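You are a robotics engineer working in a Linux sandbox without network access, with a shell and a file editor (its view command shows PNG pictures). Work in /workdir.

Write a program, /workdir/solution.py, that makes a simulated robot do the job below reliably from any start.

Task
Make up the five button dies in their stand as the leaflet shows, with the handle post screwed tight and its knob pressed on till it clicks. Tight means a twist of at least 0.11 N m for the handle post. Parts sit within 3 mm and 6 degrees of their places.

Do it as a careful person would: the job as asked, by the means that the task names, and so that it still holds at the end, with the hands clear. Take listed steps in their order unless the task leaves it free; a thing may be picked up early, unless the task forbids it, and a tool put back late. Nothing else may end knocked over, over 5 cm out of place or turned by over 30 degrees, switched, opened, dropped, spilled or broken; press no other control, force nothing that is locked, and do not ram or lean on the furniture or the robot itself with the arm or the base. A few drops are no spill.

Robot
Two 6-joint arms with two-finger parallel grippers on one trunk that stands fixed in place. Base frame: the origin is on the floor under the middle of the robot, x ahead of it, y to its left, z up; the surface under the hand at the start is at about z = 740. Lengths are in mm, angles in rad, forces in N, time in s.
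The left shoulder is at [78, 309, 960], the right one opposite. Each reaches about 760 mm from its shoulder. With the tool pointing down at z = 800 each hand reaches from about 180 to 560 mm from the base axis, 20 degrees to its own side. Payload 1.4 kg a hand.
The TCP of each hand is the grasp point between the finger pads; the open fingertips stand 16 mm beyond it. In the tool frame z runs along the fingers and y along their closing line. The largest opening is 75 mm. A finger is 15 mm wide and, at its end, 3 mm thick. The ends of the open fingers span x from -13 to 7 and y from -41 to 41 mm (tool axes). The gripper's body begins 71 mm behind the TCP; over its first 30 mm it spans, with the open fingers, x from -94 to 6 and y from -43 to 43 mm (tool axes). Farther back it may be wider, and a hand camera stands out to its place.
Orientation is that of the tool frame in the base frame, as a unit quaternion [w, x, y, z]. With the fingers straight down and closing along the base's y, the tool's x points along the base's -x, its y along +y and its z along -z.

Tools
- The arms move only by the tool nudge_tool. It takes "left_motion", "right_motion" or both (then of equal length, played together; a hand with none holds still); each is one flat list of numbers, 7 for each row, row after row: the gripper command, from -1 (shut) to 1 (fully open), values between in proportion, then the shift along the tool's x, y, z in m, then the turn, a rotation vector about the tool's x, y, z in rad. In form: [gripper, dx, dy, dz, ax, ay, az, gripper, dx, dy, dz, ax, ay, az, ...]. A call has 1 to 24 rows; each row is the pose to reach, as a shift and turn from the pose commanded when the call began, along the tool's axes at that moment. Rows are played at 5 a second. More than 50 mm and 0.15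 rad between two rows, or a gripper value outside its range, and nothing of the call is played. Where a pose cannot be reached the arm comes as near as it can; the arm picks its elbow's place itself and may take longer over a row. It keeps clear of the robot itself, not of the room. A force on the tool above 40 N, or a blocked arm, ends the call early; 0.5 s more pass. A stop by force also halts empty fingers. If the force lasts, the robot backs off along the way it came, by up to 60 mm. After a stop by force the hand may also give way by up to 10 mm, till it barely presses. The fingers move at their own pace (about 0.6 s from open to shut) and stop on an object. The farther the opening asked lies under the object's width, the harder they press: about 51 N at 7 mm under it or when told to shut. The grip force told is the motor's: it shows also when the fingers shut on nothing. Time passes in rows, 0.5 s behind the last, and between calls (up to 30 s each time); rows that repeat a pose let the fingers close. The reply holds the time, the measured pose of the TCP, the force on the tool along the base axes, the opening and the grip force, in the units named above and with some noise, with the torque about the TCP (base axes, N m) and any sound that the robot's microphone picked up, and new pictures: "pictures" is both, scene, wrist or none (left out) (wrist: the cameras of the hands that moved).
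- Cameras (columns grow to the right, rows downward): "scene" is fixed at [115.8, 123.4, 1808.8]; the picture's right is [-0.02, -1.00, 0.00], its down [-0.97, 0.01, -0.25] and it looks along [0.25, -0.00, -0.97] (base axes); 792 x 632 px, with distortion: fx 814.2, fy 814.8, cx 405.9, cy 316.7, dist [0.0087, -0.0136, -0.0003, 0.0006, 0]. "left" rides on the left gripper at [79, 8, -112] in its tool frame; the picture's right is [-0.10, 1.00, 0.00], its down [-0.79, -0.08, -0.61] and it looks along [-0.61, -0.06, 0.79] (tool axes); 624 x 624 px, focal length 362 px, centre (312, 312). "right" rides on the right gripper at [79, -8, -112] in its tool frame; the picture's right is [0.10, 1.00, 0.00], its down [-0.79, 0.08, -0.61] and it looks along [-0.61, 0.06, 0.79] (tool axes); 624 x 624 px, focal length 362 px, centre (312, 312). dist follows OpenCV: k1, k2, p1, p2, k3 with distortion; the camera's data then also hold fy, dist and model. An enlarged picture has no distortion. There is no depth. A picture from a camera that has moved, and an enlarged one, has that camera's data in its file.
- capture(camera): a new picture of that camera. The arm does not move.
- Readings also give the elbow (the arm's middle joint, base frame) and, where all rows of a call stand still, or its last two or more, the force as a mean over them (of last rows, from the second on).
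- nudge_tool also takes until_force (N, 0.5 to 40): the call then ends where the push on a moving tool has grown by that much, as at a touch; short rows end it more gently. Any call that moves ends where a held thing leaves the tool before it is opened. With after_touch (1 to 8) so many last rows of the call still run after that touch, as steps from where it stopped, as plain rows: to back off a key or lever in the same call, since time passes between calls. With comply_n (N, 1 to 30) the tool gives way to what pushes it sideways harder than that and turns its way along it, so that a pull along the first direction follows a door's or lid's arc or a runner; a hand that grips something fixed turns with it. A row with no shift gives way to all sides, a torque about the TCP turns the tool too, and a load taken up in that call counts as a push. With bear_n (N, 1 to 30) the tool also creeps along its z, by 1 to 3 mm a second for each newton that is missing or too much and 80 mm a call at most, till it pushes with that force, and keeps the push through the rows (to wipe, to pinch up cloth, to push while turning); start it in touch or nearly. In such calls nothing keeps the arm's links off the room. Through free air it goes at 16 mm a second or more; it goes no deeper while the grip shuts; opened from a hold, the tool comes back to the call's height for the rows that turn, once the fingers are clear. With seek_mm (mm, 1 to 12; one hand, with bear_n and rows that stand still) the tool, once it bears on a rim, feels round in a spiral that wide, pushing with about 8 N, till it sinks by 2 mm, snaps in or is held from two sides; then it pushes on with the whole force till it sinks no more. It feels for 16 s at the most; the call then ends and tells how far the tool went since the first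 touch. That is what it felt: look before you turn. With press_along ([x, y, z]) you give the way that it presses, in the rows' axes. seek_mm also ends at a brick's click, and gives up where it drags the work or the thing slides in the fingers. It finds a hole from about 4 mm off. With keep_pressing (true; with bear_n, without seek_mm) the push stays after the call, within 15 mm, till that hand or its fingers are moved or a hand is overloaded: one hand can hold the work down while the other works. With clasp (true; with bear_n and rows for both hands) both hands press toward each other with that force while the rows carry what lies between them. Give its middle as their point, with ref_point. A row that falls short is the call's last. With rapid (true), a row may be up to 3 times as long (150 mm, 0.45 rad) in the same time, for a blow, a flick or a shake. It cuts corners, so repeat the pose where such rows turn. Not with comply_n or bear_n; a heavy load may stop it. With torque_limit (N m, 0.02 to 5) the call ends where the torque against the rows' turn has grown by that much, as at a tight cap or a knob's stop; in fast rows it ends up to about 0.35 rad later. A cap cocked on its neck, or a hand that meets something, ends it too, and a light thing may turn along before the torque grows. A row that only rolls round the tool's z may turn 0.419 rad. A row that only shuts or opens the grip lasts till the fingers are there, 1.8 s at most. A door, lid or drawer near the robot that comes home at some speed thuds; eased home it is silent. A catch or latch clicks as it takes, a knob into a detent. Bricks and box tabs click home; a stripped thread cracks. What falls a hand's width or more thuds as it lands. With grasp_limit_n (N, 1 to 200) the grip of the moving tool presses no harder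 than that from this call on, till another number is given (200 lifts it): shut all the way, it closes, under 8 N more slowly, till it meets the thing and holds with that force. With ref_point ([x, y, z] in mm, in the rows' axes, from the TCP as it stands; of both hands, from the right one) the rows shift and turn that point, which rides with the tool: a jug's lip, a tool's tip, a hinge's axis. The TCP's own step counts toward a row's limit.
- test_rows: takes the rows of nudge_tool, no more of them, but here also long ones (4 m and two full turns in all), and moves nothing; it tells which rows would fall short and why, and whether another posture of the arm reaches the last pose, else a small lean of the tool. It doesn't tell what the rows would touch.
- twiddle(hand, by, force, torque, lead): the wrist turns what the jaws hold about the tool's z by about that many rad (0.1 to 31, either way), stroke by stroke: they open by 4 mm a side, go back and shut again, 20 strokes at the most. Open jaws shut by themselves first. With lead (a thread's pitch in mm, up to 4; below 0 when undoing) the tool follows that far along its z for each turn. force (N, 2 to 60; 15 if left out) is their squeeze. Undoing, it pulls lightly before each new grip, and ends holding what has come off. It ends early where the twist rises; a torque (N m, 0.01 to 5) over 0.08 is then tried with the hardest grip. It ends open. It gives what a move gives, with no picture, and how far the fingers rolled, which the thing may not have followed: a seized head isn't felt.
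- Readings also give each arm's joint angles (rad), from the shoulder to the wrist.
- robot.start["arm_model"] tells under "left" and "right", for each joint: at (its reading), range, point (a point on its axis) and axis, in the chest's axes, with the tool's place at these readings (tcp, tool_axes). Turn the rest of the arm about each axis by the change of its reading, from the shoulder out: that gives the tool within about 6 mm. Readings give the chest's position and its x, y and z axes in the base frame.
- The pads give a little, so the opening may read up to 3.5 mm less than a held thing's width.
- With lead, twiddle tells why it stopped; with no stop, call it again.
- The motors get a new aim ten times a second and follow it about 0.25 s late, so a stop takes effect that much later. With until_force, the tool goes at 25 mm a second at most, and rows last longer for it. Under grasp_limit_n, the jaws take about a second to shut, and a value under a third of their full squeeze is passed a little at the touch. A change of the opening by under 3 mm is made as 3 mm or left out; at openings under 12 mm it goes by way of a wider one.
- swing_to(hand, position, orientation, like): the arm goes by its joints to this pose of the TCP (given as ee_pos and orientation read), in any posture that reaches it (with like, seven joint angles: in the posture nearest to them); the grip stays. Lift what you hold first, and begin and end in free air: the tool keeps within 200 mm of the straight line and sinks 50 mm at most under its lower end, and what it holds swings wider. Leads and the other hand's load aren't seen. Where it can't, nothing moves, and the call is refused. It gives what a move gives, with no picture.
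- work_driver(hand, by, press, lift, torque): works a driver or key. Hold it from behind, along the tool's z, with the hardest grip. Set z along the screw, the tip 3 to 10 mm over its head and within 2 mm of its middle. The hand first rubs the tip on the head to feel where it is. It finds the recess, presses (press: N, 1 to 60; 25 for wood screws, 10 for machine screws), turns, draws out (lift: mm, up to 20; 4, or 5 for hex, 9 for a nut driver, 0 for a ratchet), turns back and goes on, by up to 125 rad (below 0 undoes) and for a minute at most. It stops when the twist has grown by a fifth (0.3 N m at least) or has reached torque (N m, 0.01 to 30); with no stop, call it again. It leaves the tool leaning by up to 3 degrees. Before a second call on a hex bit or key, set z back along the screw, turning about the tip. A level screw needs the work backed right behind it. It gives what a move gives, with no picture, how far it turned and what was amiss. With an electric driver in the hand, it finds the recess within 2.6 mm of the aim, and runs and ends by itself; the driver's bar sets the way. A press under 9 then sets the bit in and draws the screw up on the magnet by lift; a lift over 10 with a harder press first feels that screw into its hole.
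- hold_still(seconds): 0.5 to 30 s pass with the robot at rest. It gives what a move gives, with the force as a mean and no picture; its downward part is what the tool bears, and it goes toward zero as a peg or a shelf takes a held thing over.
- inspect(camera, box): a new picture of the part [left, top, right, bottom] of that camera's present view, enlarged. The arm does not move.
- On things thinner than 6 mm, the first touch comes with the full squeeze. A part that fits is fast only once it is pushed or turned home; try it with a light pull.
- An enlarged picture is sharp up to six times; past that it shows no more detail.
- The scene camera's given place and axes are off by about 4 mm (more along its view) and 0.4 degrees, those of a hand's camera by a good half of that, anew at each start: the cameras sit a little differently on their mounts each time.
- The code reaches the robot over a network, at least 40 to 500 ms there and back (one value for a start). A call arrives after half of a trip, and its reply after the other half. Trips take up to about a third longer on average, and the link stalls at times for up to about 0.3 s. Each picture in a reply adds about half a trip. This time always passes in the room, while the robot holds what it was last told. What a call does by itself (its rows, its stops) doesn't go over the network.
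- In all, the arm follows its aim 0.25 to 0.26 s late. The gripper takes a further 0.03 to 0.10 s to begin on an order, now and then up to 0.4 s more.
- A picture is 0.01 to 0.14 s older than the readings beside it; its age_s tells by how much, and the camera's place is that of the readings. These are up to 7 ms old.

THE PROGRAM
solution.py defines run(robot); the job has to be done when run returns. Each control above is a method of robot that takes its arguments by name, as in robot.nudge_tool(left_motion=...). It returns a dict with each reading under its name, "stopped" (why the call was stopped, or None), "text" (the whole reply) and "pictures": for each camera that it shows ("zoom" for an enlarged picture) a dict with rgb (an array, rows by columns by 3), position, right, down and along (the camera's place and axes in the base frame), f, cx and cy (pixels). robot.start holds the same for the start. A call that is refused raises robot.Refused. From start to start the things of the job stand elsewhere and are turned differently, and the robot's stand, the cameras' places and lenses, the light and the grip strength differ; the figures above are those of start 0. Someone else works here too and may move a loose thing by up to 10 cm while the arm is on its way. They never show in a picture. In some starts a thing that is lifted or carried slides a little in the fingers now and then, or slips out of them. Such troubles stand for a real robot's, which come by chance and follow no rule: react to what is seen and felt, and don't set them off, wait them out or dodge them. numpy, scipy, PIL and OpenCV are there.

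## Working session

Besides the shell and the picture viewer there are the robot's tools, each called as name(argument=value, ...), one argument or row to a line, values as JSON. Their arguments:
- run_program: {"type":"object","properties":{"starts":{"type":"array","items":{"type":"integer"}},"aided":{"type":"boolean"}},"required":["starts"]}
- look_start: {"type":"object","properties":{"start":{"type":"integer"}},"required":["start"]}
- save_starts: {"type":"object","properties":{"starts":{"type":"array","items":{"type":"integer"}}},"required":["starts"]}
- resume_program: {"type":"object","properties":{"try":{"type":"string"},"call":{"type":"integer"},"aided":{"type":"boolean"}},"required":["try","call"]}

Start 0 reads:
time_s: 0.0
left_ee_pos: [279.9, 441.3, 965.5]
left_orientation: [-0.003, -0.002, 1.0, 0.009]
left_wrist_force: [0.0, 0.0, 0.3]
left_torque: [0.03, 0.02, 0.02]
left_finger_gap: 75.0
left_gripper_force: 0.0
left_joint angles: [-0.483, 0.103, 0.0, 1.777, 1.26, 1.588, -0.48]
left_elbow: [101.9, 322.1, 1223.2]
right_ee_pos: [333.8, -211.2, 966.7]
right_orientation: [0.003, 0.001, 1.0, 0.004]
right_wrist_force: [0.9, -0.6, -0.3]
right_torque: [-0.01, 0.01, 0.01]
right_finger_gap: 75.0
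right_gripper_force: 0.1
right_joint angles: [0.269, 0.215, 0.0, 1.639, 1.281, 1.564, 0.269]
right_elbow: [133.8, -280.0, 1217.8]
chest position: [0.2, -0.0, 959.9]
chest axes: [[1.0, -0.0004, 0.0], [0.0004, 1.0, 0.0], [0.0, 0.0, 1.0]]
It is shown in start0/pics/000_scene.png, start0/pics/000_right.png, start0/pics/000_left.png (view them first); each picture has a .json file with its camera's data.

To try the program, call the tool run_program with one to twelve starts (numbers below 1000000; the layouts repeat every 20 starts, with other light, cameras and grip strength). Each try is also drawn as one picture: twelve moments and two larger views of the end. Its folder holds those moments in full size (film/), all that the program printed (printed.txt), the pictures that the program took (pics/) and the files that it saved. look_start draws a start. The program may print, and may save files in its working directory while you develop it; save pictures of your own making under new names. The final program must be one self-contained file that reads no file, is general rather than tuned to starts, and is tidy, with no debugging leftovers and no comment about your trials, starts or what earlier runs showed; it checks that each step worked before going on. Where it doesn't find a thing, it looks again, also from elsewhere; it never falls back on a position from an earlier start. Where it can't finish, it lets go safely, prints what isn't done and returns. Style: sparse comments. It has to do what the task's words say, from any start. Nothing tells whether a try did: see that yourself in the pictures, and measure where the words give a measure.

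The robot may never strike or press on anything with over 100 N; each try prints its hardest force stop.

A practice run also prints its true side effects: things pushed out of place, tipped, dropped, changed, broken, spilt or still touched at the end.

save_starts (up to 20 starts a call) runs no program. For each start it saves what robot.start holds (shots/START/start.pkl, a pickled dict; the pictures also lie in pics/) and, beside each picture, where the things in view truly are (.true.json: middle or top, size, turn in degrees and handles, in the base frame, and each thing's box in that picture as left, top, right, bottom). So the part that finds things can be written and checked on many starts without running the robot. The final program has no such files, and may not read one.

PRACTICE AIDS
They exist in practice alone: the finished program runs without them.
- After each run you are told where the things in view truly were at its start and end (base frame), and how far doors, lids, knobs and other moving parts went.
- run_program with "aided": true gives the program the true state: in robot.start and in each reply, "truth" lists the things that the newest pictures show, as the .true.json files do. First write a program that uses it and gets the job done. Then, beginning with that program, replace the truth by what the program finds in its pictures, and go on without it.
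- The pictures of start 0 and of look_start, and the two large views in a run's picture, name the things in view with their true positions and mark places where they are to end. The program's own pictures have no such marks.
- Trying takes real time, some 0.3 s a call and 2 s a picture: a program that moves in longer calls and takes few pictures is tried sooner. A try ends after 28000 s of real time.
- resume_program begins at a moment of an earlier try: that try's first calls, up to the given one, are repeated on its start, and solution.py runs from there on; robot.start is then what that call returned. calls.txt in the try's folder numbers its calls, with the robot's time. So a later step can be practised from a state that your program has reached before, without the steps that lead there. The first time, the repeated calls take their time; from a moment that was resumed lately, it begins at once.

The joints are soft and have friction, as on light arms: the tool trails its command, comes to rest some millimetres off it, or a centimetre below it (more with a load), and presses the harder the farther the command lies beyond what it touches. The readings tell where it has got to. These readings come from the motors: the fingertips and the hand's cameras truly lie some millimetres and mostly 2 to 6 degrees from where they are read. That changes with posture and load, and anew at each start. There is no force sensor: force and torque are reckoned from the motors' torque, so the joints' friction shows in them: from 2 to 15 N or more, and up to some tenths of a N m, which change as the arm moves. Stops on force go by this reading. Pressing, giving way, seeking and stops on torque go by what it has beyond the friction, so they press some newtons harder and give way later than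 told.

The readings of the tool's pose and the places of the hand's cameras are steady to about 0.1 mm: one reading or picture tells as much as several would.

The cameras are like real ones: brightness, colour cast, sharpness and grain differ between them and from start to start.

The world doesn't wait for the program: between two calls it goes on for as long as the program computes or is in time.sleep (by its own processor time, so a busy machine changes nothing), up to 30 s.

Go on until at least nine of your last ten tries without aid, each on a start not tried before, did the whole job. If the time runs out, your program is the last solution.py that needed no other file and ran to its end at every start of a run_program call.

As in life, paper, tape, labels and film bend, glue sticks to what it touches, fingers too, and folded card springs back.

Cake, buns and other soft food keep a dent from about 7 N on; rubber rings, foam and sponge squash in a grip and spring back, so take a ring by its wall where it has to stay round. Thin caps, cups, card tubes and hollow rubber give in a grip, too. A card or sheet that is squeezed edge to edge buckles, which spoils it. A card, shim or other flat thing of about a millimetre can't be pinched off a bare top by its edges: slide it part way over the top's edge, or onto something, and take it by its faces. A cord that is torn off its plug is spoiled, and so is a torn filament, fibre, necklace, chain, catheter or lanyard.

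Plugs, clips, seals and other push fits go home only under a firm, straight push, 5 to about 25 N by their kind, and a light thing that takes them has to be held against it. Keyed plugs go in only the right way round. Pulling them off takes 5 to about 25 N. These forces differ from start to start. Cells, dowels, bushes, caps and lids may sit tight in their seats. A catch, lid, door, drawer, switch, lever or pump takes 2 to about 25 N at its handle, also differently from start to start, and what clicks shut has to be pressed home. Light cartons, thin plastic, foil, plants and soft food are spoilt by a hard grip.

```bash
cd /workdir; ls -laR . | head -50; cat start0/pics/*.json; nproc; python3 -V
```

```text
.:
total 16
drwxr-xr-x  4 agent agent 4096 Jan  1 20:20 .
drwxr-xr-x 22 root  root  4096 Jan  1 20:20 ..
drwxr-xr-x  2 agent agent 4096 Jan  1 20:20 pics
drwxr-xr-x  3 agent agent 4096 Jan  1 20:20 start0

./pics:
total 8
drwxr-xr-x 2 agent agent 4096 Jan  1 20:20 .
drwxr-xr-x 4 agent agent 4096 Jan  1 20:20 ..

./start0:
total 12
drwxr-xr-x 3 agent agent 4096 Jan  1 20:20 .
drwxr-xr-x 4 agent agent 4096 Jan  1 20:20 ..
drwxr-xr-x 2 agent agent 4096 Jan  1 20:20 pics

./start0/pics:
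total 1648
drwxr-xr-x 2 agent agent   4096 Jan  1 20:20 .
drwxr-xr-x 3 agent agent   4096 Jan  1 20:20 ..
-rw-r--r-- 1 agent agent    196 Jan  1  1970 000_left.json
-rw-r--r-- 1 agent agent 479721 Jan  1  1970 000_left.png
-rw-r--r-- 1 agent agent    194 Jan  1  1970 000_right.json
-rw-r--r-- 1 agent agent 440432 Jan  1  1970 000_right.png
-rw-r--r-- 1 agent agent    275 Jan  1  1970 000_scene.json
-rw-r--r-- 1 agent agent 740966 Jan  1  1970 000_scene.png
{"position": [200.5, 447.4, 1077.2], "right": [0.0941, 0.9954, 0.0165], "down": [0.7906, -0.0848, 0.6064], "along": [0.6051, -0.0441, -0.795], "f": 361.5, "cx": 312.0, "cy": 312.0, "age_s": 0.094}{"position": [253.8, -220.5, 1078.3], "right": [-0.0962, 0.9953, 0.0079], "down": [0.7842, 0.071, 0.6165], "along": [0.613, 0.0655, -0.7873], "f": 361.5, "cx": 312.0, "cy": 312.0, "age_s": 0.08}{"position": [115.8, 123.4, 1808.8], "right": [-0.0154, -0.9999, 0.0], "down": [-0.9687, 0.0149, -0.2478], "along": [0.2478, -0.0038, -0.9688], "f": 814.2, "cx": 405.9, "cy": 316.7, "fy": 814.8, "dist": [0.0087, -0.0136, -0.0003, 0.0006, 0], "model": "radial", "age_s": 0.09}2
Python 3.13.15
```

View /workdir/start0/pics/000_scene.png

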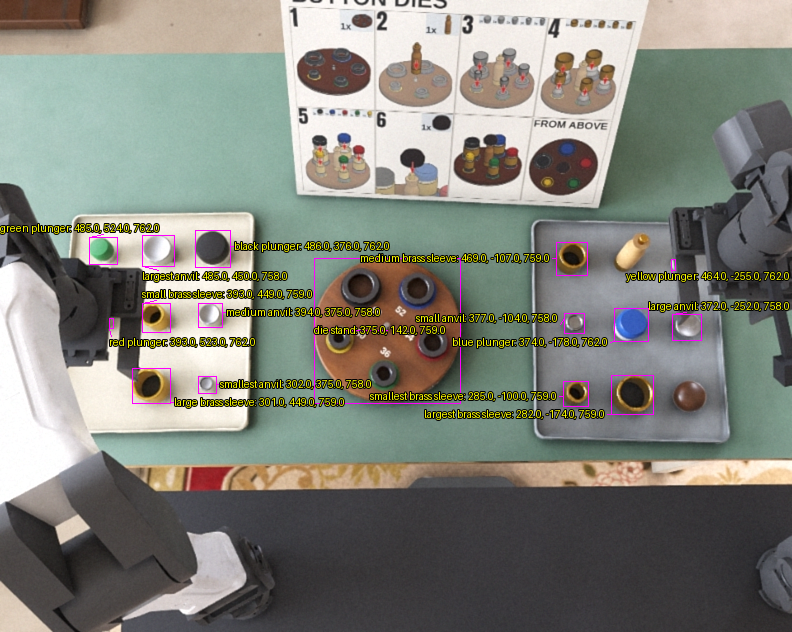

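View /workdir/start0/pics/000_right.png

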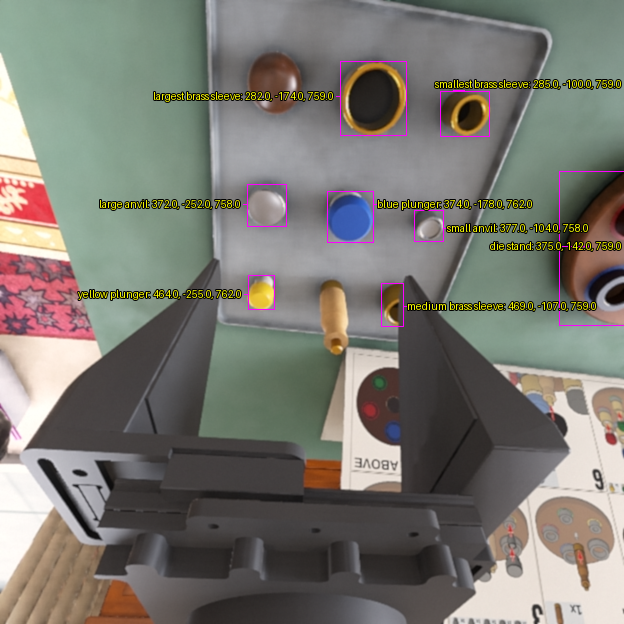

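View /workdir/start0/pics/000_left.png

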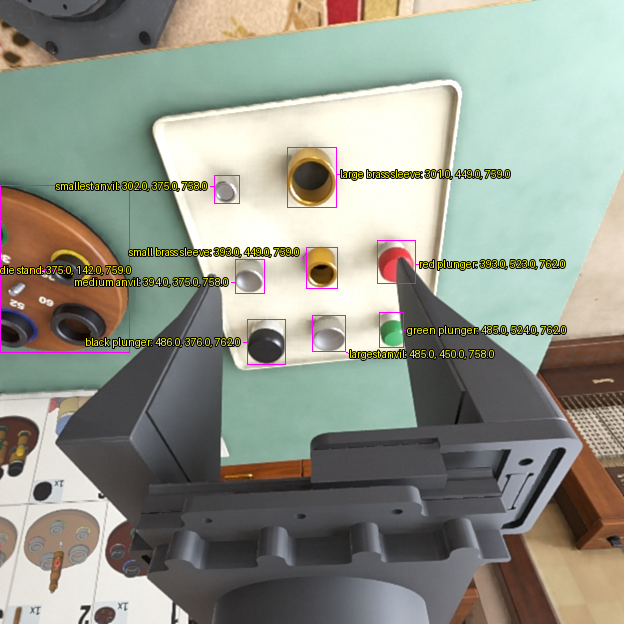

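save_starts(
  starts=[0,1,2,3,4,5,6,7,8,9,10,11,12,13,14,15,16,17,18,19],
)

```text
shots/0: start.pkl, pics/000_scene.true.json, pics/000_right.true.json, pics/000_left.true.json
shots/1: start.pkl, pics/000_scene.true.json, pics/000_right.true.json, pics/000_left.true.json
shots/2: start.pkl, pics/000_scene.true.json, pics/000_right.true.json, pics/000_left.true.json
shots/3: start.pkl, pics/000_scene.true.json, pics/000_right.true.json, pics/000_left.true.json
shots/4: start.pkl, pics/000_scene.true.json, pics/000_right.true.json, pics/000_left.true.json
shots/5: start.pkl, pics/000_scene.true.json, pics/000_right.true.json, pics/000_left.true.json
shots/6: start.pkl, pics/000_scene.true.json, pics/000_right.true.json, pics/000_left.true.json
shots/7: start.pkl, pics/000_scene.true.json, pics/000_right.true.json, pics/000_left.true.json
shots/8: start.pkl, pics/000_scene.true.json, pics/000_right.true.json, pics/000_left.true.json
shots/9: start.pkl, pics/000_scene.true.json, pics/000_right.true.json, pics/000_left.true.json
shots/10: start.pkl, pics/000_scene.true.json, pics/000_right.true.json, pics/000_left.true.json
shots/11: start.pkl, pics/000_scene.true.json, pics/000_right.true.json, pics/000_left.true.json
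shots/12: start.pkl, pics/000_scene.true.json, pics/000_right.true.json, pics/000_left.true.json
shots/13: start.pkl, pics/000_scene.true.json, pics/000_right.true.json, pics/000_left.true.json
shots/14: start.pkl, pics/000_scene.true.json, pics/000_right.true.json, pics/000_left.true.json
shots/15: start.pkl, pics/000_scene.true.json, pics/000_right.true.json, pics/000_left.true.json
shots/16: start.pkl, pics/000_scene.true.json, pics/000_right.true.json, pics/000_left.true.json
shots/17: start.pkl, pics/000_scene.true.json, pics/000_right.true.json, pics/000_left.true.json
shots/18: start.pkl, pics/000_scene.true.json, pics/000_right.true.json, pics/000_left.true.json
shots/19: start.pkl, pics/000_scene.true.json, pics/000_right.true.json, pics/000_left.true.json
```

look_start(
  start=1,
)

```text
time_s: 0.0
left_ee_pos: [309.2, 370.3, 962.2]
left_orientation: [-0.006, -0.001, 1.0, 0.01]
left_wrist_force: [-0.5, -0.4, -0.4]
left_torque: [0.0, 0.02, 0.02]
left_finger_gap: 75.0
left_gripper_force: 0.0
left_joint angles: [-0.223, 0.122, 0.0, 1.768, 1.26, 1.592, -0.223]
left_elbow: [111.0, 312.2, 1222.0]
right_ee_pos: [260.6, -296.3, 1010.2]
right_orientation: [0.001, 0.0, 1.0, 0.004]
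right_wrist_force: [-0.1, 0.1, 0.2]
right_torque: [0.01, 0.02, -0.02]
right_finger_gap: 75.0
right_gripper_force: 0.0
right_joint angles: [0.01, -0.101, 0.0, 1.801, 1.44, 1.564, 0.01]
right_elbow: [53.0, -300.0, 1223.2]
chest position: [-0.1, 0.0, 960.0]
chest axes: [[1.0, 0.0, 0.0], [0.0, 1.0, 0.0], [0.0, 0.0, 1.0]]
pictures: runs/002_start1/pics/000_scene.png, runs/002_start1/pics/000_right.png, runs/002_start1/pics/000_left.png
```

```bash
cd /workdir; ls shots/0 shots/0/pics; cat shots/0/pics/000_scene.true.json; echo; python3 -c "
import pickle
s=pickle.load(open('shots/0/start.pkl','rb'))
for k,v in s.items():
    if k=='pictures':
        for c,p in v.items(): print(c,{a:(b if a!='rgb' else b.shape) for a,b in p.items()})
    else: print(repr(k),v)
"
```

```text
shots/0:
pics
start.pkl

shots/0/pics:
000_left.json
000_left.png
000_left.true.json
000_right.json
000_right.png
000_right.true.json
000_scene.json
000_scene.png
000_scene.true.json
{"time_s": 0.0, "things": [{"name": "die stand", "centre": [375.0, 142.0, 759.0], "size": [194.0, 194.0, 38.0], "yaw": -130.0, "tilt": 0, "foot_top_z": [740.0, 778.0], "box": [314, 258, 460, 403]}, {"name": "smallest anvil", "centre": [302.0, 375.0, 758.0], "size": [19.0, 19.0, 28.0], "yaw": -90.0, "tilt": 0, "foot_top_z": [744.0, 772.0], "box": [198, 376, 216, 393]}, {"name": "smallest brass sleeve", "centre": [285.0, -100.0, 759.0], "size": [27.0, 27.0, 30.0], "yaw": -92.0, "tilt": 0, "foot_top_z": [744.0, 774.0], "box": [563, 381, 588, 406]}, {"name": "yellow plunger", "centre": [464.0, -255.0, 762.0], "size": [25.0, 25.0, 37.0], "yaw": -92.0, "tilt": 0, "foot_top_z": [744.0, 781.0], "box": [671, 259, 675, 270]}, {"name": "small anvil", "centre": [377.0, -104.0, 758.0], "size": [23.0, 23.0, 28.0], "yaw": -92.0, "tilt": 0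, "foot_top_z": [744.0, 772.0], "box": [564, 313, 584, 333]}, {"name": "small brass sleeve", "centre": [393.0, 449.0, 759.0], "size": [31.0, 31.0, 30.0], "yaw": -90.0, "tilt": 0, "foot_top_z": [744.0, 774.0], "box": [142, 303, 170, 332]}, {"name": "green plunger", "centre": [485.0, 524.0, 762.0], "size": [29.0, 29.0, 37.0], "yaw": -90.0, "tilt": 0, "foot_top_z": [744.0, 781.0], "box": [89, 237, 117, 264]}, {"name": "medium anvil", "centre": [394.0, 375.0, 758.0], "size": [28.0, 28.0, 28.0], "yaw": -90.0, "tilt": 0, "foot_top_z": [744.0, 772.0], "box": [198, 303, 222, 327]}, {"name": "medium brass sleeve", "centre": [469.0, -107.0, 759.0], "size": [36.0, 36.0, 30.0], "yaw": -92.0, "tilt": 0, "foot_top_z": [744.0, 774.0], "box": [556, 242, 587, 275]}, {"name": "red plunger", "centre": [393.0, 523.0, 762.0], "size": [34.0, 34.0, 37.0], "yaw": -90.0, "tilt": 0, "foot_top_z": [744.0, 781.0], "box": [109, 318, 113, 328]}, {"name": "large anvil", "centre": [372.0, -252.0, 758.0], "size": [33.0, 33.0, 28.0], "yaw": -92.0, "tilt": 0, "foot_top_z": [744.0, 772.0], "box": [672, 314, 701, 340]}, {"name": "large brass sleeve", "centre": [301.0, 449.0, 759.0], "size": [41.0, 41.0, 30.0], "yaw": -90.0, "tilt": 0, "foot_top_z": [744.0, 774.0], "box": [132, 368, 170, 403]}, {"name": "blue plunger", "centre": [374.0, -178.0, 762.0], "size": [39.0, 39.0, 37.0], "yaw": -92.0, "tilt": 0, "foot_top_z": [744.0, 781.0], "box": [614, 308, 648, 341]}, {"name": "largest anvil", "centre": [485.0, 450.0, 758.0], "size": [38.0, 38.0, 28.0], "yaw": -90.0, "tilt": 0, "foot_top_z": [744.0, 772.0], "box": [142, 235, 174, 266]}, {"name": "largest brass sleeve", "centre": [282.0, -174.0, 759.0], "size": [46.0, 46.0, 30.0], "yaw": -92.0, "tilt": 0, "foot_top_z": [744.0, 774.0], "box": [611, 375, 653, 414]},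 {"name": "black plunger", "centre": [486.0, 376.0, 762.0], "size": [44.0, 44.0, 37.0], "yaw": -90.0, "tilt": 0, "foot_top_z": [744.0, 781.0], "box": [195, 230, 230, 267]}]}
'stopped' None
'text' time_s: 0.0
left_ee_pos: [279.9, 441.3, 965.5]
left_orientation: [-0.003, -0.002, 1.0, 0.009]
left_wrist_force: [0.0, 0.0, 0.3]
left_torque: [0.03, 0.02, 0.02]
left_finger_gap: 75.0
left_gripper_force: 0.0
left_joint angles: [-0.483, 0.103, 0.0, 1.777, 1.26, 1.588, -0.48]
left_elbow: [101.9, 322.1, 1223.2]
right_ee_pos: [333.8, -211.2, 966.7]
right_orientation: [0.003, 0.001, 1.0, 0.004]
right_wrist_force: [0.9, -0.6, -0.3]
right_torque: [-0.01, 0.01, 0.01]
right_finger_gap: 75.0
right_gripper_force: 0.1
right_joint angles: [0.269, 0.215, 0.0, 1.639, 1.281, 1.564, 0.269]
right_elbow: [133.8, -280.0, 1217.8]
chest position: [0.2, -0.0, 959.9]
chest axes: [[1.0, -0.0004, 0.0], [0.0004, 1.0, 0.0], [0.0, 0.0, 1.0]]
'time_s' 0.0
'left_ee_pos' [279.9, 441.3, 965.5]
'left_orientation' [-0.003, -0.002, 1.0, 0.009]
'left_wrist_force' [0.0, 0.0, 0.3]
'left_torque' [0.03, 0.02, 0.02]
'left_finger_gap' 75.0
'left_gripper_force' 0.0
'left_joint angles' [-0.483, 0.103, 0.0, 1.777, 1.26, 1.588, -0.48]
'left_elbow' [101.9, 322.1, 1223.2]
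'right_ee_pos' [333.8, -211.2, 966.7]
'right_orientation' [0.003, 0.001, 1.0, 0.004]
'right_wrist_force' [0.9, -0.6, -0.3]
'right_torque' [-0.01, 0.01, 0.01]
'right_finger_gap' 75.0
'right_gripper_force' 0.1
'right_joint angles' [0.269, 0.215, 0.0, 1.639, 1.281, 1.564, 0.269]
'right_elbow' [133.8, -280.0, 1217.8]
'chest position' [0.2, -0.0, 959.9]
'chest axes' [[1.0, -0.0004, 0.0], [0.0004, 1.0, 0.0], [0.0, 0.0, 1.0]]
scene {'position': array([ 115.8,  123.4, 1808.8]), 'right': array([-0.0154, -0.9999,  0.    ]), 'down': array([-0.9687,  0.0149, -0.2478]), 'along': array([ 0.2478, -0.0038, -0.9688]), 'f': 814.2, 'cx': 405.9, 'cy': 316.7, 'fy': 814.8, 'dist': array([ 0.0087, -0.0136, -0.0003,  0.0006,  0.    ]), 'model': 'radial', 'age_s': 0.09, 'rgb': (632, 792, 3)}
right {'position': array([ 253.8, -220.5, 1078.3]), 'right': array([-0.0962,  0.9953,  0.0079]), 'down': array([0.7842, 0.071 , 0.6165]), 'along': array([ 0.613 ,  0.0655, -0.7873]), 'f': 361.5, 'cx': 312.0, 'cy': 312.0, 'age_s': 0.08, 'rgb': (624, 624, 3)}
left {'position': array([ 200.5,  447.4, 1077.2]), 'right': array([0.0941, 0.9954, 0.0165]), 'down': array([ 0.7906, -0.0848,  0.6064]), 'along': array([ 0.6051, -0.0441, -0.795 ]), 'f': 361.5, 'cx': 312.0, 'cy': 312.0, 'age_s': 0.094, 'rgb': (624, 624, 3)}
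'arm_model' {'left': {'at': [-0.48258, 0.10228, 0.0, 1.77657, 1.25978, 1.58895, -0.47909], 'range': [[-2.58309, 3.01942], [-1.53589, 2.05949], [0.0, 0.0], [0.03491, 3.05433], [-1.53589, 1.53589], [0.03491, 3.10669], [-2.05949, 2.05949]], 'point': [[60.0, 300.0, -40.9], [77.7, 309.3, 0.0], [77.7, 309.3, 0.0], [101.6, 321.8, 262.6], [324.5, 438.6, 245.5], [359.7, 457.0, 171.7], [324.5, 439.3, 136.2]], 'axis': [[0.0, 0.0, -1.0], [-0.4641, 0.8858, 0.0], [0.0, 0.0, 0.0], [-0.4641, 0.8858, 0.0], [-0.4641, 0.8858, 0.0], [0.8858, 0.4641, 0.0031], [0.0057, -0.0175, 0.9998]], 'slides': [False, False, False, False, False, False, False], 'tcp': [279.8, 441.5, 5.5], 'tool_axes': [[-1.0, -0.0036, 0.0056], [-0.0035, 0.9998, 0.0175], [-0.0057, 0.0175, -0.9998]]}, 'right': {'at': [0.26826, 0.2152, 0.0, 1.63817, 1.28142, 1.56347, 0.2693], 'range': [[-2.58309, 3.01942], [-1.53589, 2.05949], [0.0, 0.0], [0.03491, 3.05433], [-1.53589, 1.53589], [0.03491, 3.10669], [-2.05949, 2.05949]], 'point': [[60.0, -300.0, -40.9], [79.3, -294.7, 0.0], [79.3, -294.7, 0.0], [133.6, -279.7, 257.9], [376.6, -212.9, 247.2], [415.2, -202.3, 173.5], [377.3, -212.5, 137.9]], 'axis': [[0.0, 0.0, 1.0], [-0.2651, 0.9642, 0.0], [0.0, 0.0, 0.0], [-0.2651, 0.9642, 0.0], [-0.2651, 0.9642, 0.0], [-0.9642, -0.2651, -0.0069], [0.0047, 0.0089, -1.0]], 'slides': [False, False, False, False, False, False, False], 'tcp': [333.9, -211.3, 6.7], 'tool_axes': [[-1.0, 0.0009, -0.0047], [0.0008, 1.0, 0.0089], [0.0047, 0.0089, -1.0]]}}
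```

View /workdir/runs/002_start1/pics/000_scene.png

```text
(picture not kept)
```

```bash
cd /workdir; mkdir -p v; python3 -c "
import pickle,numpy as np,cv2,json
ims=[]
for i in range(20):
    s=pickle.load(open(f'shots/{i}/start.pkl','rb'))
    p=s['pictures']['scene']
    im=p['rgb'][:,:,::-1].copy()
    print(i,im.shape,p['position'],p['along'],p['right'],p['f'],s['left_ee_pos'],s['right_ee_pos'])
    cv2.putText(im,str(i),(10,40),0,1.4,(0,0,255),3)
    ims.append(cv2.resize(im,(792,632)))
for k in range(5):
    cv2.imwrite(f'v/m{k}.png',np.vstack([np.hstack(ims[4*k:4*k+2]),np.hstack(ims[4*k+2:4*k+4])]))
for i in range(20):
    t=json.load(open(f'shots/{i}/pics/000_scene.true.json'))['things']
    print(i,len(t),[(x['name'],x['centre'],x['yaw']) for x in t if x['name'] in('die stand',) or x['name'].split()[-1] not in ('anvil','sleeve','plunger')])
"
```

```text
0 (632, 792, 3) [ 115.8  123.4 1808.8] [ 0.2478 -0.0038 -0.9688] [-0.0154 -0.9999  0.    ] 814.2 [279.9, 441.3, 965.5] [333.8, -211.2, 966.7]
1 (632, 792, 3) [ -36.1    6.  1813.2] [ 0.4077  0.0045 -0.9131] [ 0.011  -0.9999  0.    ] 784.1 [309.2, 370.3, 962.2] [260.6, -296.3, 1010.2]
2 (632, 792, 3) [ -44.   483.  2106.2] [ 0.2699 -0.2489 -0.9302] [-0.6779 -0.7351  0.    ] 861.9 [264.0, 459.8, 963.1] [293.4, -153.9, 1017.8]
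3 (632, 792, 3) [  47.5  -84.7 1772.9] [ 0.2007  0.1754 -0.9638] [ 0.6581 -0.753   0.    ] 755.8 [268.4, 456.2, 964.6] [289.3, -166.4, 1017.0]
4 (632, 792, 3) [ 128.9  100.3 1812.6] [ 0.2417 -0.0284 -0.9699] [-0.1167 -0.9932  0.    ] 780.0 [291.1, 414.0, 964.8] [282.1, -178.0, 999.9]
5 (632, 792, 3) [  48.2  408.5 1783.2] [ 0.2608 -0.2585 -0.9302] [-0.7039 -0.7103  0.    ] 740.7 [264.5, 457.9, 1015.8] [294.7, -158.0, 1017.9]
6 (632, 792, 3) [  57.2   67.5 1780. ] [ 0.3077  0.0531 -0.95  ] [ 0.1701 -0.9854  0.    ] 830.6 [281.5, 438.8, 965.3] [293.7, -160.4, 1018.9]
7 (632, 792, 3) [ 152.8  109.7 1805.2] [ 0.2632 -0.0392 -0.964 ] [-0.1474 -0.9891  0.    ] 761.6 [293.4, 419.8, 964.6] [305.8, -250.4, 1018.0]
8 (632, 792, 3) [-227.1  973.7 2281. ] [ 0.3377 -0.4575 -0.8226] [-0.8045 -0.5939  0.    ] 861.9 [269.7, 457.6, 965.2] [310.7, -122.7, 966.5]
9 (632, 792, 3) [  36.8   35.1 1800.1] [ 0.2787  0.0771 -0.9573] [ 0.2666 -0.9638  0.    ] 861.9 [269.4, 454.8, 965.6] [305.7, -135.4, 966.7]
10 (632, 792, 3) [ 119.9  114.8 1813.6] [ 0.2451  0.009  -0.9694] [ 0.0368 -0.9993  0.    ] 835.0 [279.4, 443.0, 965.4] [347.5, -188.7, 966.5]
11 (632, 792, 3) [  67.1   26.3 1765.2] [ 0.3147  0.0947 -0.9445] [ 0.2881 -0.9576  0.    ] 822.9 [264.2, 459.4, 965.2] [347.0, -189.6, 966.7]
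12 (632, 792, 3) [  74.1   17.2 1765.5] [ 0.3519  0.0581 -0.9342] [ 0.1628 -0.9867  0.    ] 765.3 [294.5, 409.0, 964.7] [297.5, -259.5, 966.7]
13 (632, 792, 3) [ 208.5  -45.7 1832.2] [ 0.1655  0.0964 -0.9815] [ 0.5033 -0.8641  0.    ] 759.7 [291.7, 411.7, 965.5] [326.7, -269.7, 966.7]
14 (632, 792, 3) [ 243.5  301.2 1758.7] [ 0.2153 -0.2557 -0.9425] [-0.7649 -0.6441  0.    ] 795.1 [286.9, 430.7, 968.3] [334.1, -209.7, 991.0]
15 (632, 792, 3) [ -37.9  412.  1786.7] [ 0.3144 -0.2335 -0.9201] [-0.5963 -0.8028  0.    ] 724.4 [262.6, 462.4, 966.7] [299.8, -146.7, 1026.3]
16 (632, 792, 3) [ 225.5   78.6 1779.9] [ 0.1991 -0.088  -0.976 ] [-0.4044 -0.9146  0.    ] 755.6 [299.7, 398.8, 963.7] [315.6, -302.2, 1026.4]
17 (632, 792, 3) [  47.9    5.7 1813.2] [ 0.2648  0.0217 -0.9641] [ 0.0817 -0.9967  0.    ] 788.3 [309.5, 371.7, 964.3] [337.5, -316.6, 966.7]
18 (632, 792, 3) [  93.7   -1.8 1785.7] [ 0.2025  0.1531 -0.9672] [ 0.6031 -0.7976  0.    ] 723.6 [254.3, 472.4, 966.7] [312.9, -116.7, 966.7]
19 (632, 792, 3) [  97.2  174.2 1806.5] [ 0.2139 -0.104  -0.9713] [-0.4372 -0.8994  0.    ] 754.5 [316.0, 106.9, 967.2] [314.5, -239.5, 966.7]
0 16 [('die stand', [375.0, 142.0, 759.0], -130.0)]
1 16 [('die stand', [365.0, 30.0, 759.0], 89.0)]
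2 16 [('die stand', [341.0, 228.0, 759.0], 166.0)]
3 16 [('die stand', [278.0, 159.0, 759.0], 62.0)]
4 16 [('die stand', [373.0, 104.0, 759.0], 91.0), ('handle post', [489.0, -242.0, 794.0], -97.0)]
5 16 [('die stand', [339.0, 171.0, 759.0], 109.0)]
6 16 [('die stand', [425.0, 116.0, 759.0], -155.0)]
7 16 [('die stand', [439.0, 61.0, 759.0], -22.0)]
8 16 [('die stand', [348.0, 165.0, 759.0], -15.0)]
9 16 [('die stand', [321.0, 194.0, 759.0], 84.0)]
10 16 [('die stand', [429.0, 112.0, 759.0], 80.0)]
11 16 [('die stand', [400.0, 178.0, 759.0], -6.0)]
12 16 [('die stand', [462.0, 67.0, 759.0], 82.0)]
13 16 [('die stand', [419.0, 72.0, 759.0], -18.0)]
14 16 [('die stand', [474.0, 79.0, 759.0], -131.0)]
15 16 [('die stand', [283.0, 197.0, 759.0], 68.0)]
16 16 [('die stand', [453.0, 36.0, 759.0], 170.0)]
17 16 [('die stand', [354.0, 43.0, 759.0], -12.0)]
18 16 [('die stand', [296.0, 193.0, 759.0], -97.0)]
19 16 [('die stand', [293.0, 144.0, 759.0], -97.0)]
```

View /workdir/v/m0.png

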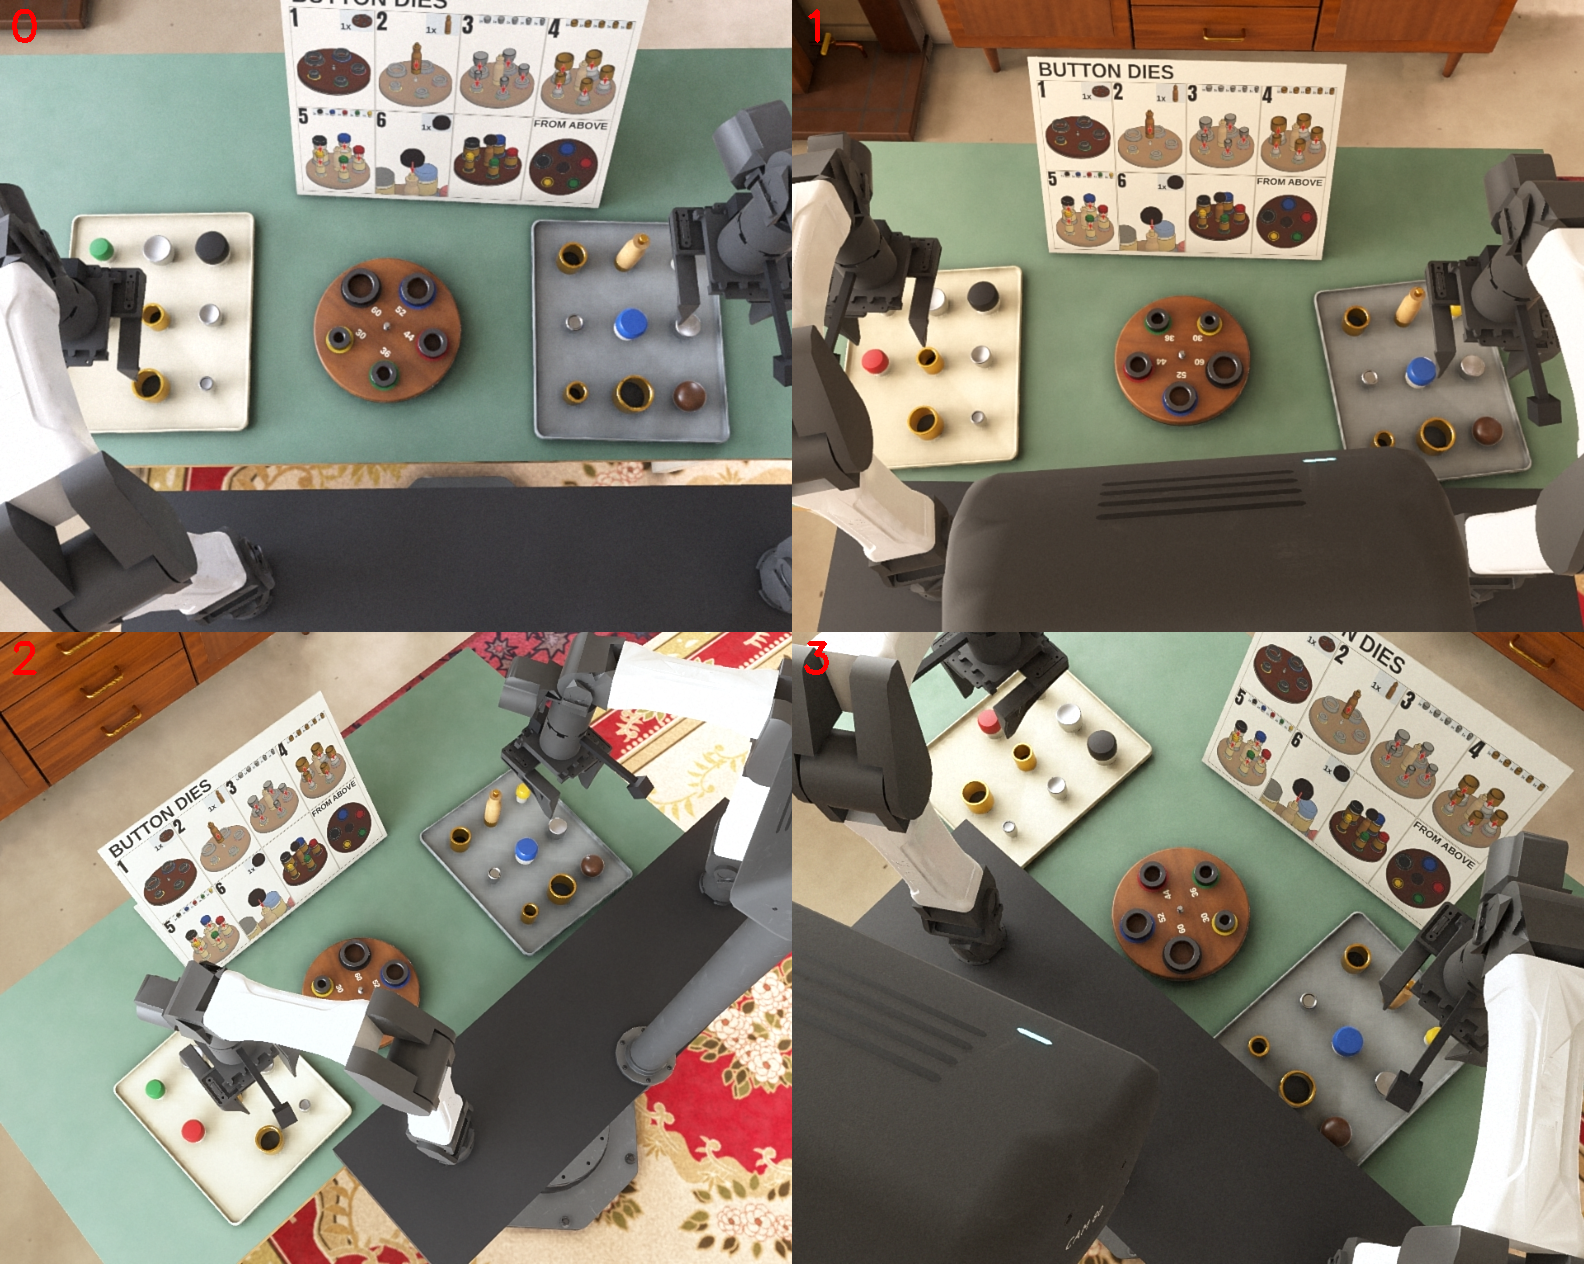

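View /workdir/v/m1.png

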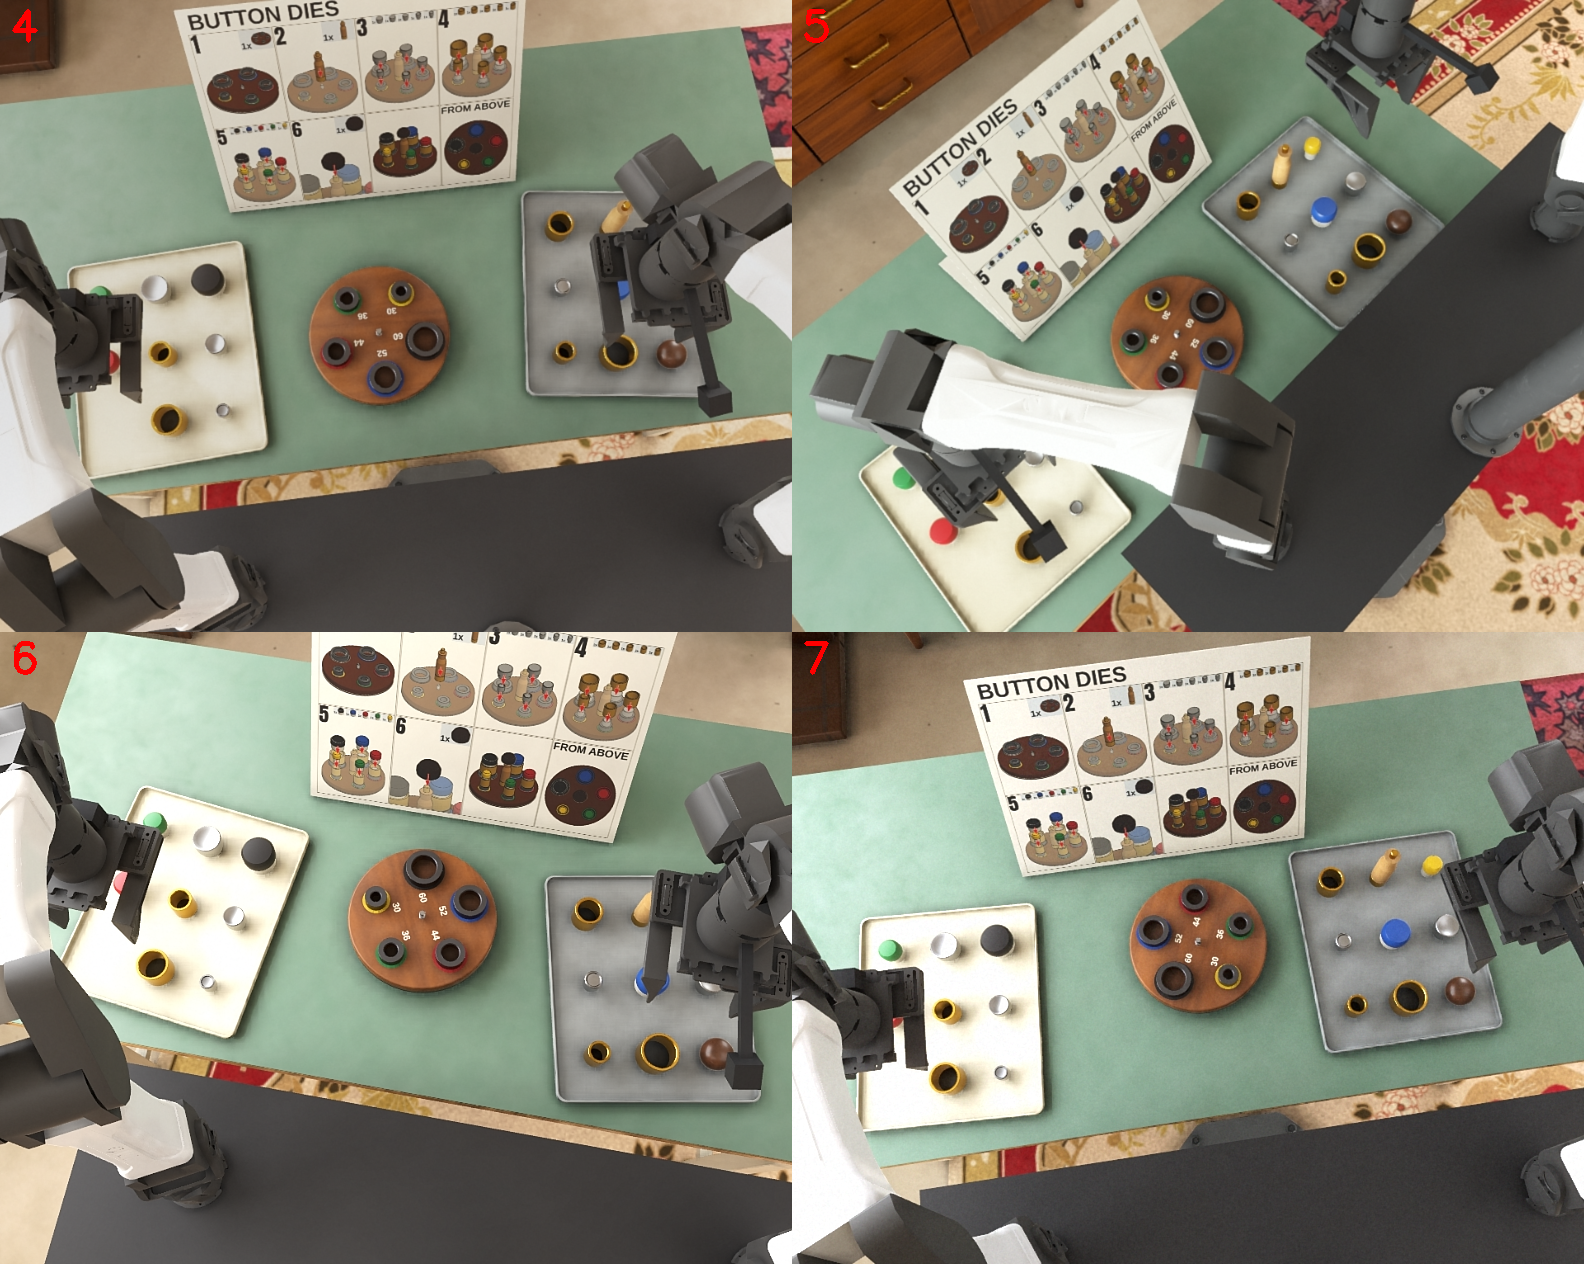

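```bash
cd /workdir; python3 -c "
import pickle,numpy as np,cv2,json
ims=[]
for i in range(8,20):
    s=pickle.load(open(f'shots/{i}/start.pkl','rb'))
    p=s['pictures']['scene']
    im=p['rgb'][:,:,::-1].copy()
    cv2.putText(im,str(i),(10,40),0,1.4,(0,0,255),3)
    ims.append(cv2.resize(im,(495,395),interpolation=cv2.INTER_AREA))
cv2.imwrite(f'v/m2.png',np.vstack([np.hstack(ims[4*k:4*k+4]) for k in range(3)]))
for i in range(20):
    T={}
    for c in ('scene','left','right'):
        for x in json.load(open(f'shots/{i}/pics/000_{c}.true.json'))['things']: T[x['name']]=x
    print(i,len(T),[(n,x['centre'],x['size']) for n,x in T.items() if n.split()[-1] not in ('anvil','sleeve','plunger','stand')])
"
```

```text
0 16 []
1 16 []
2 16 []
3 16 []
4 16 [('handle post', [489.0, -242.0, 794.0], [26.0, 26.0, 100.0])]
5 16 []
6 16 []
7 16 []
8 16 []
9 16 []
10 16 []
11 16 []
12 16 []
13 16 []
14 16 []
15 16 []
16 16 []
17 16 []
18 16 []
19 16 []
```

View /workdir/v/m2.png

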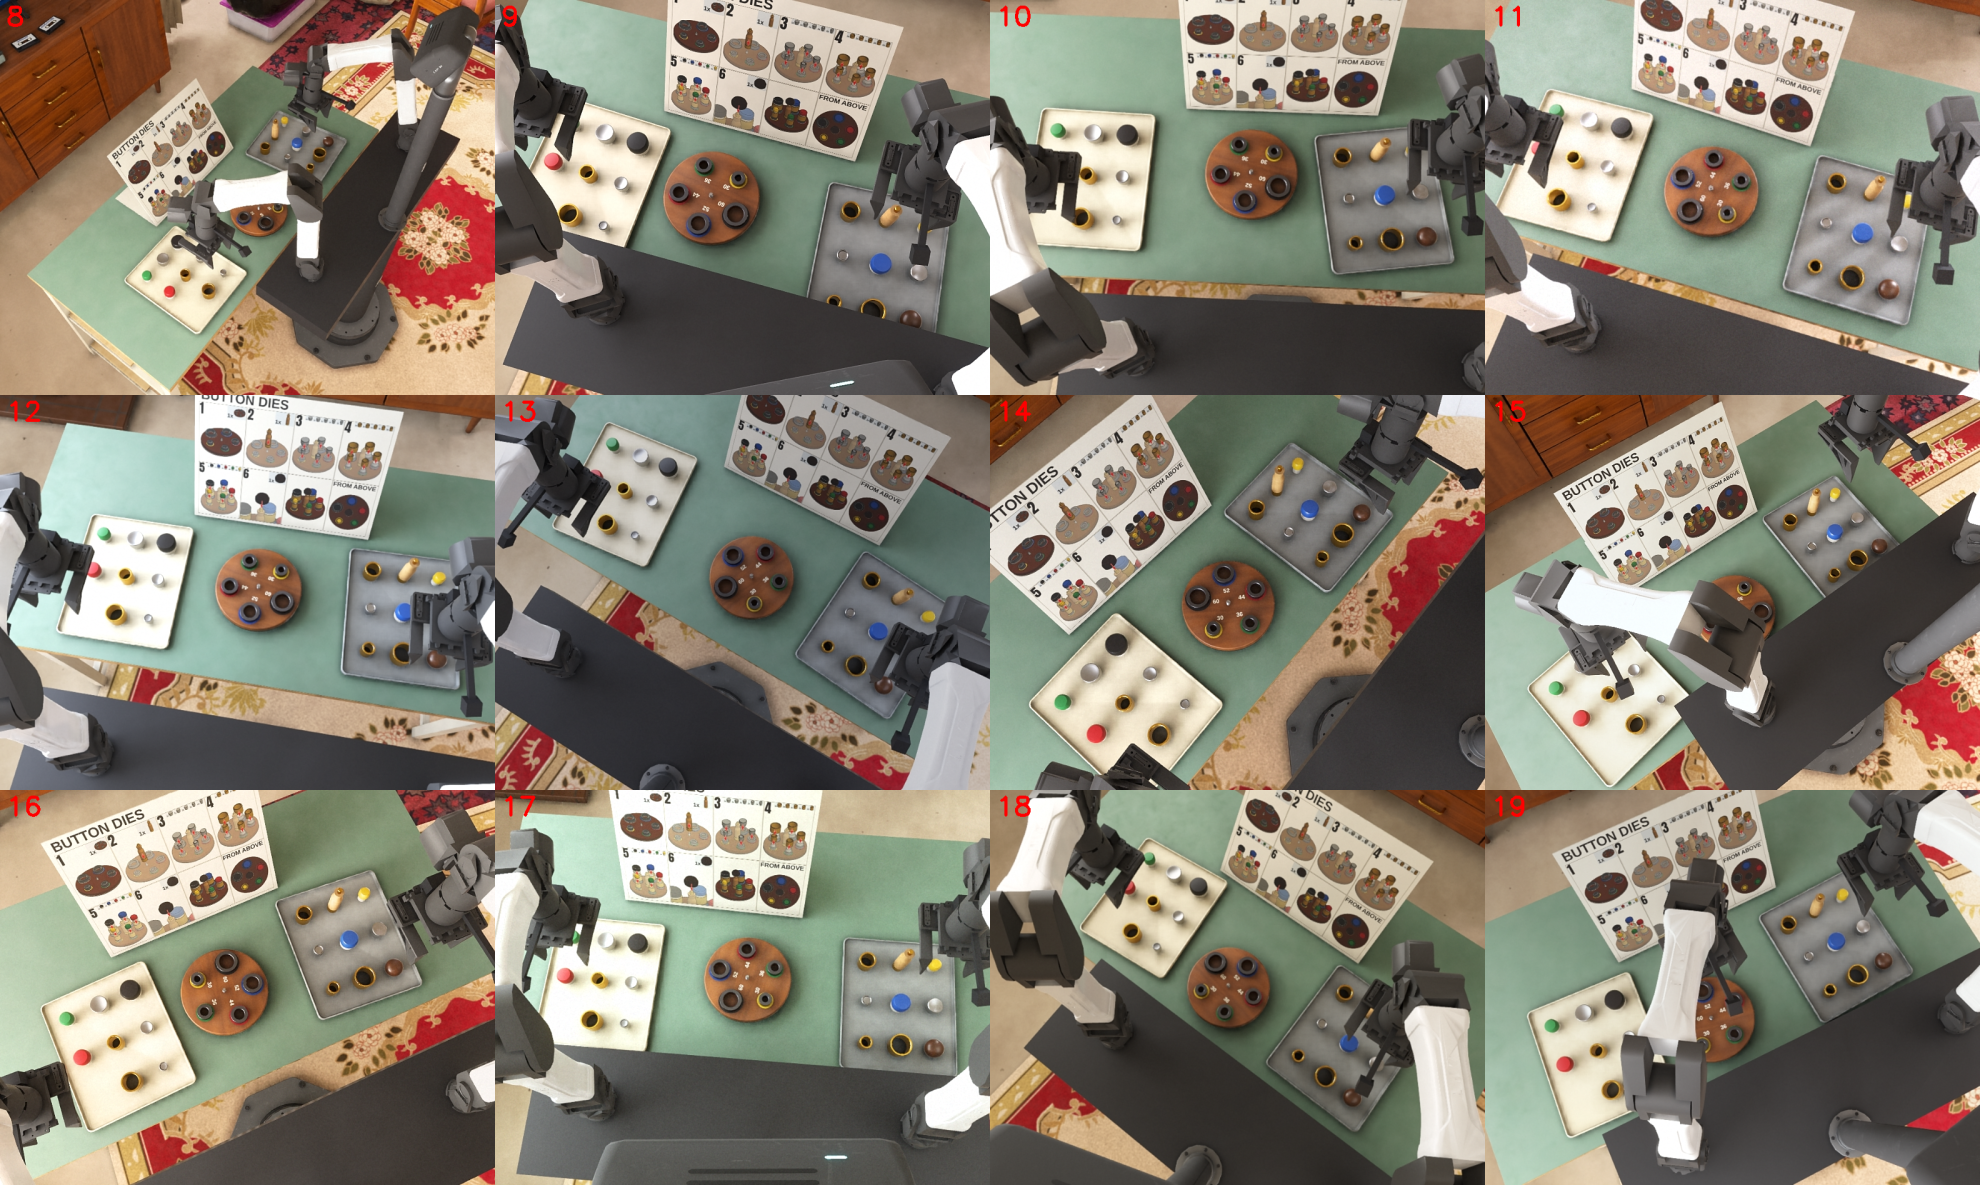

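```bash
cd /workdir; python3 -c "
import pickle,numpy as np,cv2,json
A={}
for i in range(20):
    T={}
    for c in ('scene','left','right'):
        for x in json.load(open(f'shots/{i}/pics/000_{c}.true.json'))['things']: T[x['name']]=x
    for n,x in T.items(): A.setdefault(n,[]).append(x['centre'][:2]+[x['yaw']])
for n,a in A.items():
    a=np.array(a); side=1 if a[:,1].mean()>100 else -1
    r=np.hypot(a[:,0]-60,a[:,1]-300*side)
    print(n,len(a),a.min(0),a.max(0),r.min().round(),r.max().round())
a=np.array(A['die stand'])
print(np.c_[a,np.hypot(a[:,0]-60,a[:,1]-300).round(),np.hypot(a[:,0]-60,a[:,1]+300).round()])
"
cat > solution.py <<'E'
import numpy as np, pickle
def run(robot):
    out={}
    out['a']=robot.inspect(camera='scene',box=[280,0,460,110])
    out['b']=robot.inspect(camera='scene',box=[455,0,640,115])
    out['c']=robot.inspect(camera='scene',box=[285,100,460,205])
    out['d']=robot.inspect(camera='scene',box=[450,105,630,210])
    out['e']=robot.inspect(camera='scene',box=[305,250,470,410])
    out['f']=robot.inspect(camera='right',box=[220,30,500,370])
    out['g']=robot.inspect(camera='left',box=[190,130,440,380])
    print(out['g']['text'])
    for k,v in out.items(): print({a:(b if a!='rgb' else b.shape) for a,b in v['pictures']['zoom'].items()})
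E
```

```text
die stand 20 [ 278.   30. -155.] [474. 228. 170.] 246.0 473.0
smallest anvil 20 [205. 219. -97.] [401. 449. -81.] 166.0 341.0
smallest brass sleeve 20 [ 180. -247.  -97.] [389. -31. -80.] 188.0 370.0
yellow plunger 19 [ 370. -370.  -96.] [ 574. -182.  -80.] 318.0 515.0
small anvil 20 [ 272. -235.  -97.] [481. -33. -80.] 274.0 454.0
small brass sleeve 20 [290. 296. -97.] [492. 537. -81.] 274.0 437.0
green plunger 20 [369. 373. -97.] [582. 625. -81.] 386.0 541.0
medium anvil 20 [297. 222. -97.] [493. 464. -81.] 249.0 433.0
medium brass sleeve 20 [ 364. -223.  -97.] [573. -34. -80.] 363.0 541.0
red plunger 20 [278. 370. -97.] [490. 610. -81.] 303.0 452.0
large anvil 20 [ 278. -382.  -97.] [ 482. -181.  -80.] 228.0 423.0
large brass sleeve 20 [199. 293. -97.] [400. 522. -81.] 188.0 346.0
blue plunger 20 [ 275. -308.  -97.] [ 482. -107.  -80.] 257.0 433.0
largest anvil 20 [381. 299. -97.] [584. 552. -81.] 363.0 528.0
largest brass sleeve 20 [ 183. -320.  -97.] [ 390. -105.  -80.] 170.0 344.0
black plunger 20 [389. 225. -97.] [585. 479. -81.] 337.0 525.0
handle post 1 [ 489. -242.  -97.] [ 489. -242.  -97.] 433.0 433.0
[[ 375.  142. -130.  352.  543.]
 [ 365.   30.   89.  407.  449.]
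 [ 341.  228.  166.  290.  598.]
 [ 278.  159.   62.  260.  508.]
 [ 373.  104.   91.  369.  511.]
 [ 339.  171.  109.  307.  547.]
 [ 425.  116. -155.  409.  553.]
 [ 439.   61.  -22.  448.  523.]
 [ 348.  165.  -15.  318.  547.]
 [ 321.  194.   84.  282.  559.]
 [ 429.  112.   80.  414.  553.]
 [ 400.  178.   -6.  361.  587.]
 [ 462.   67.   82.  465.  544.]
 [ 419.   72.  -18.  425.  517.]
 [ 474.   79. -131.  469.  561.]
 [ 283.  197.   68.  246.  545.]
 [ 453.   36.  170.  473.  517.]
 [ 354.   43.  -12.  390.  452.]
 [ 296.  193.  -97.  259.  547.]
 [ 293.  144.  -97.  280.  501.]]
```

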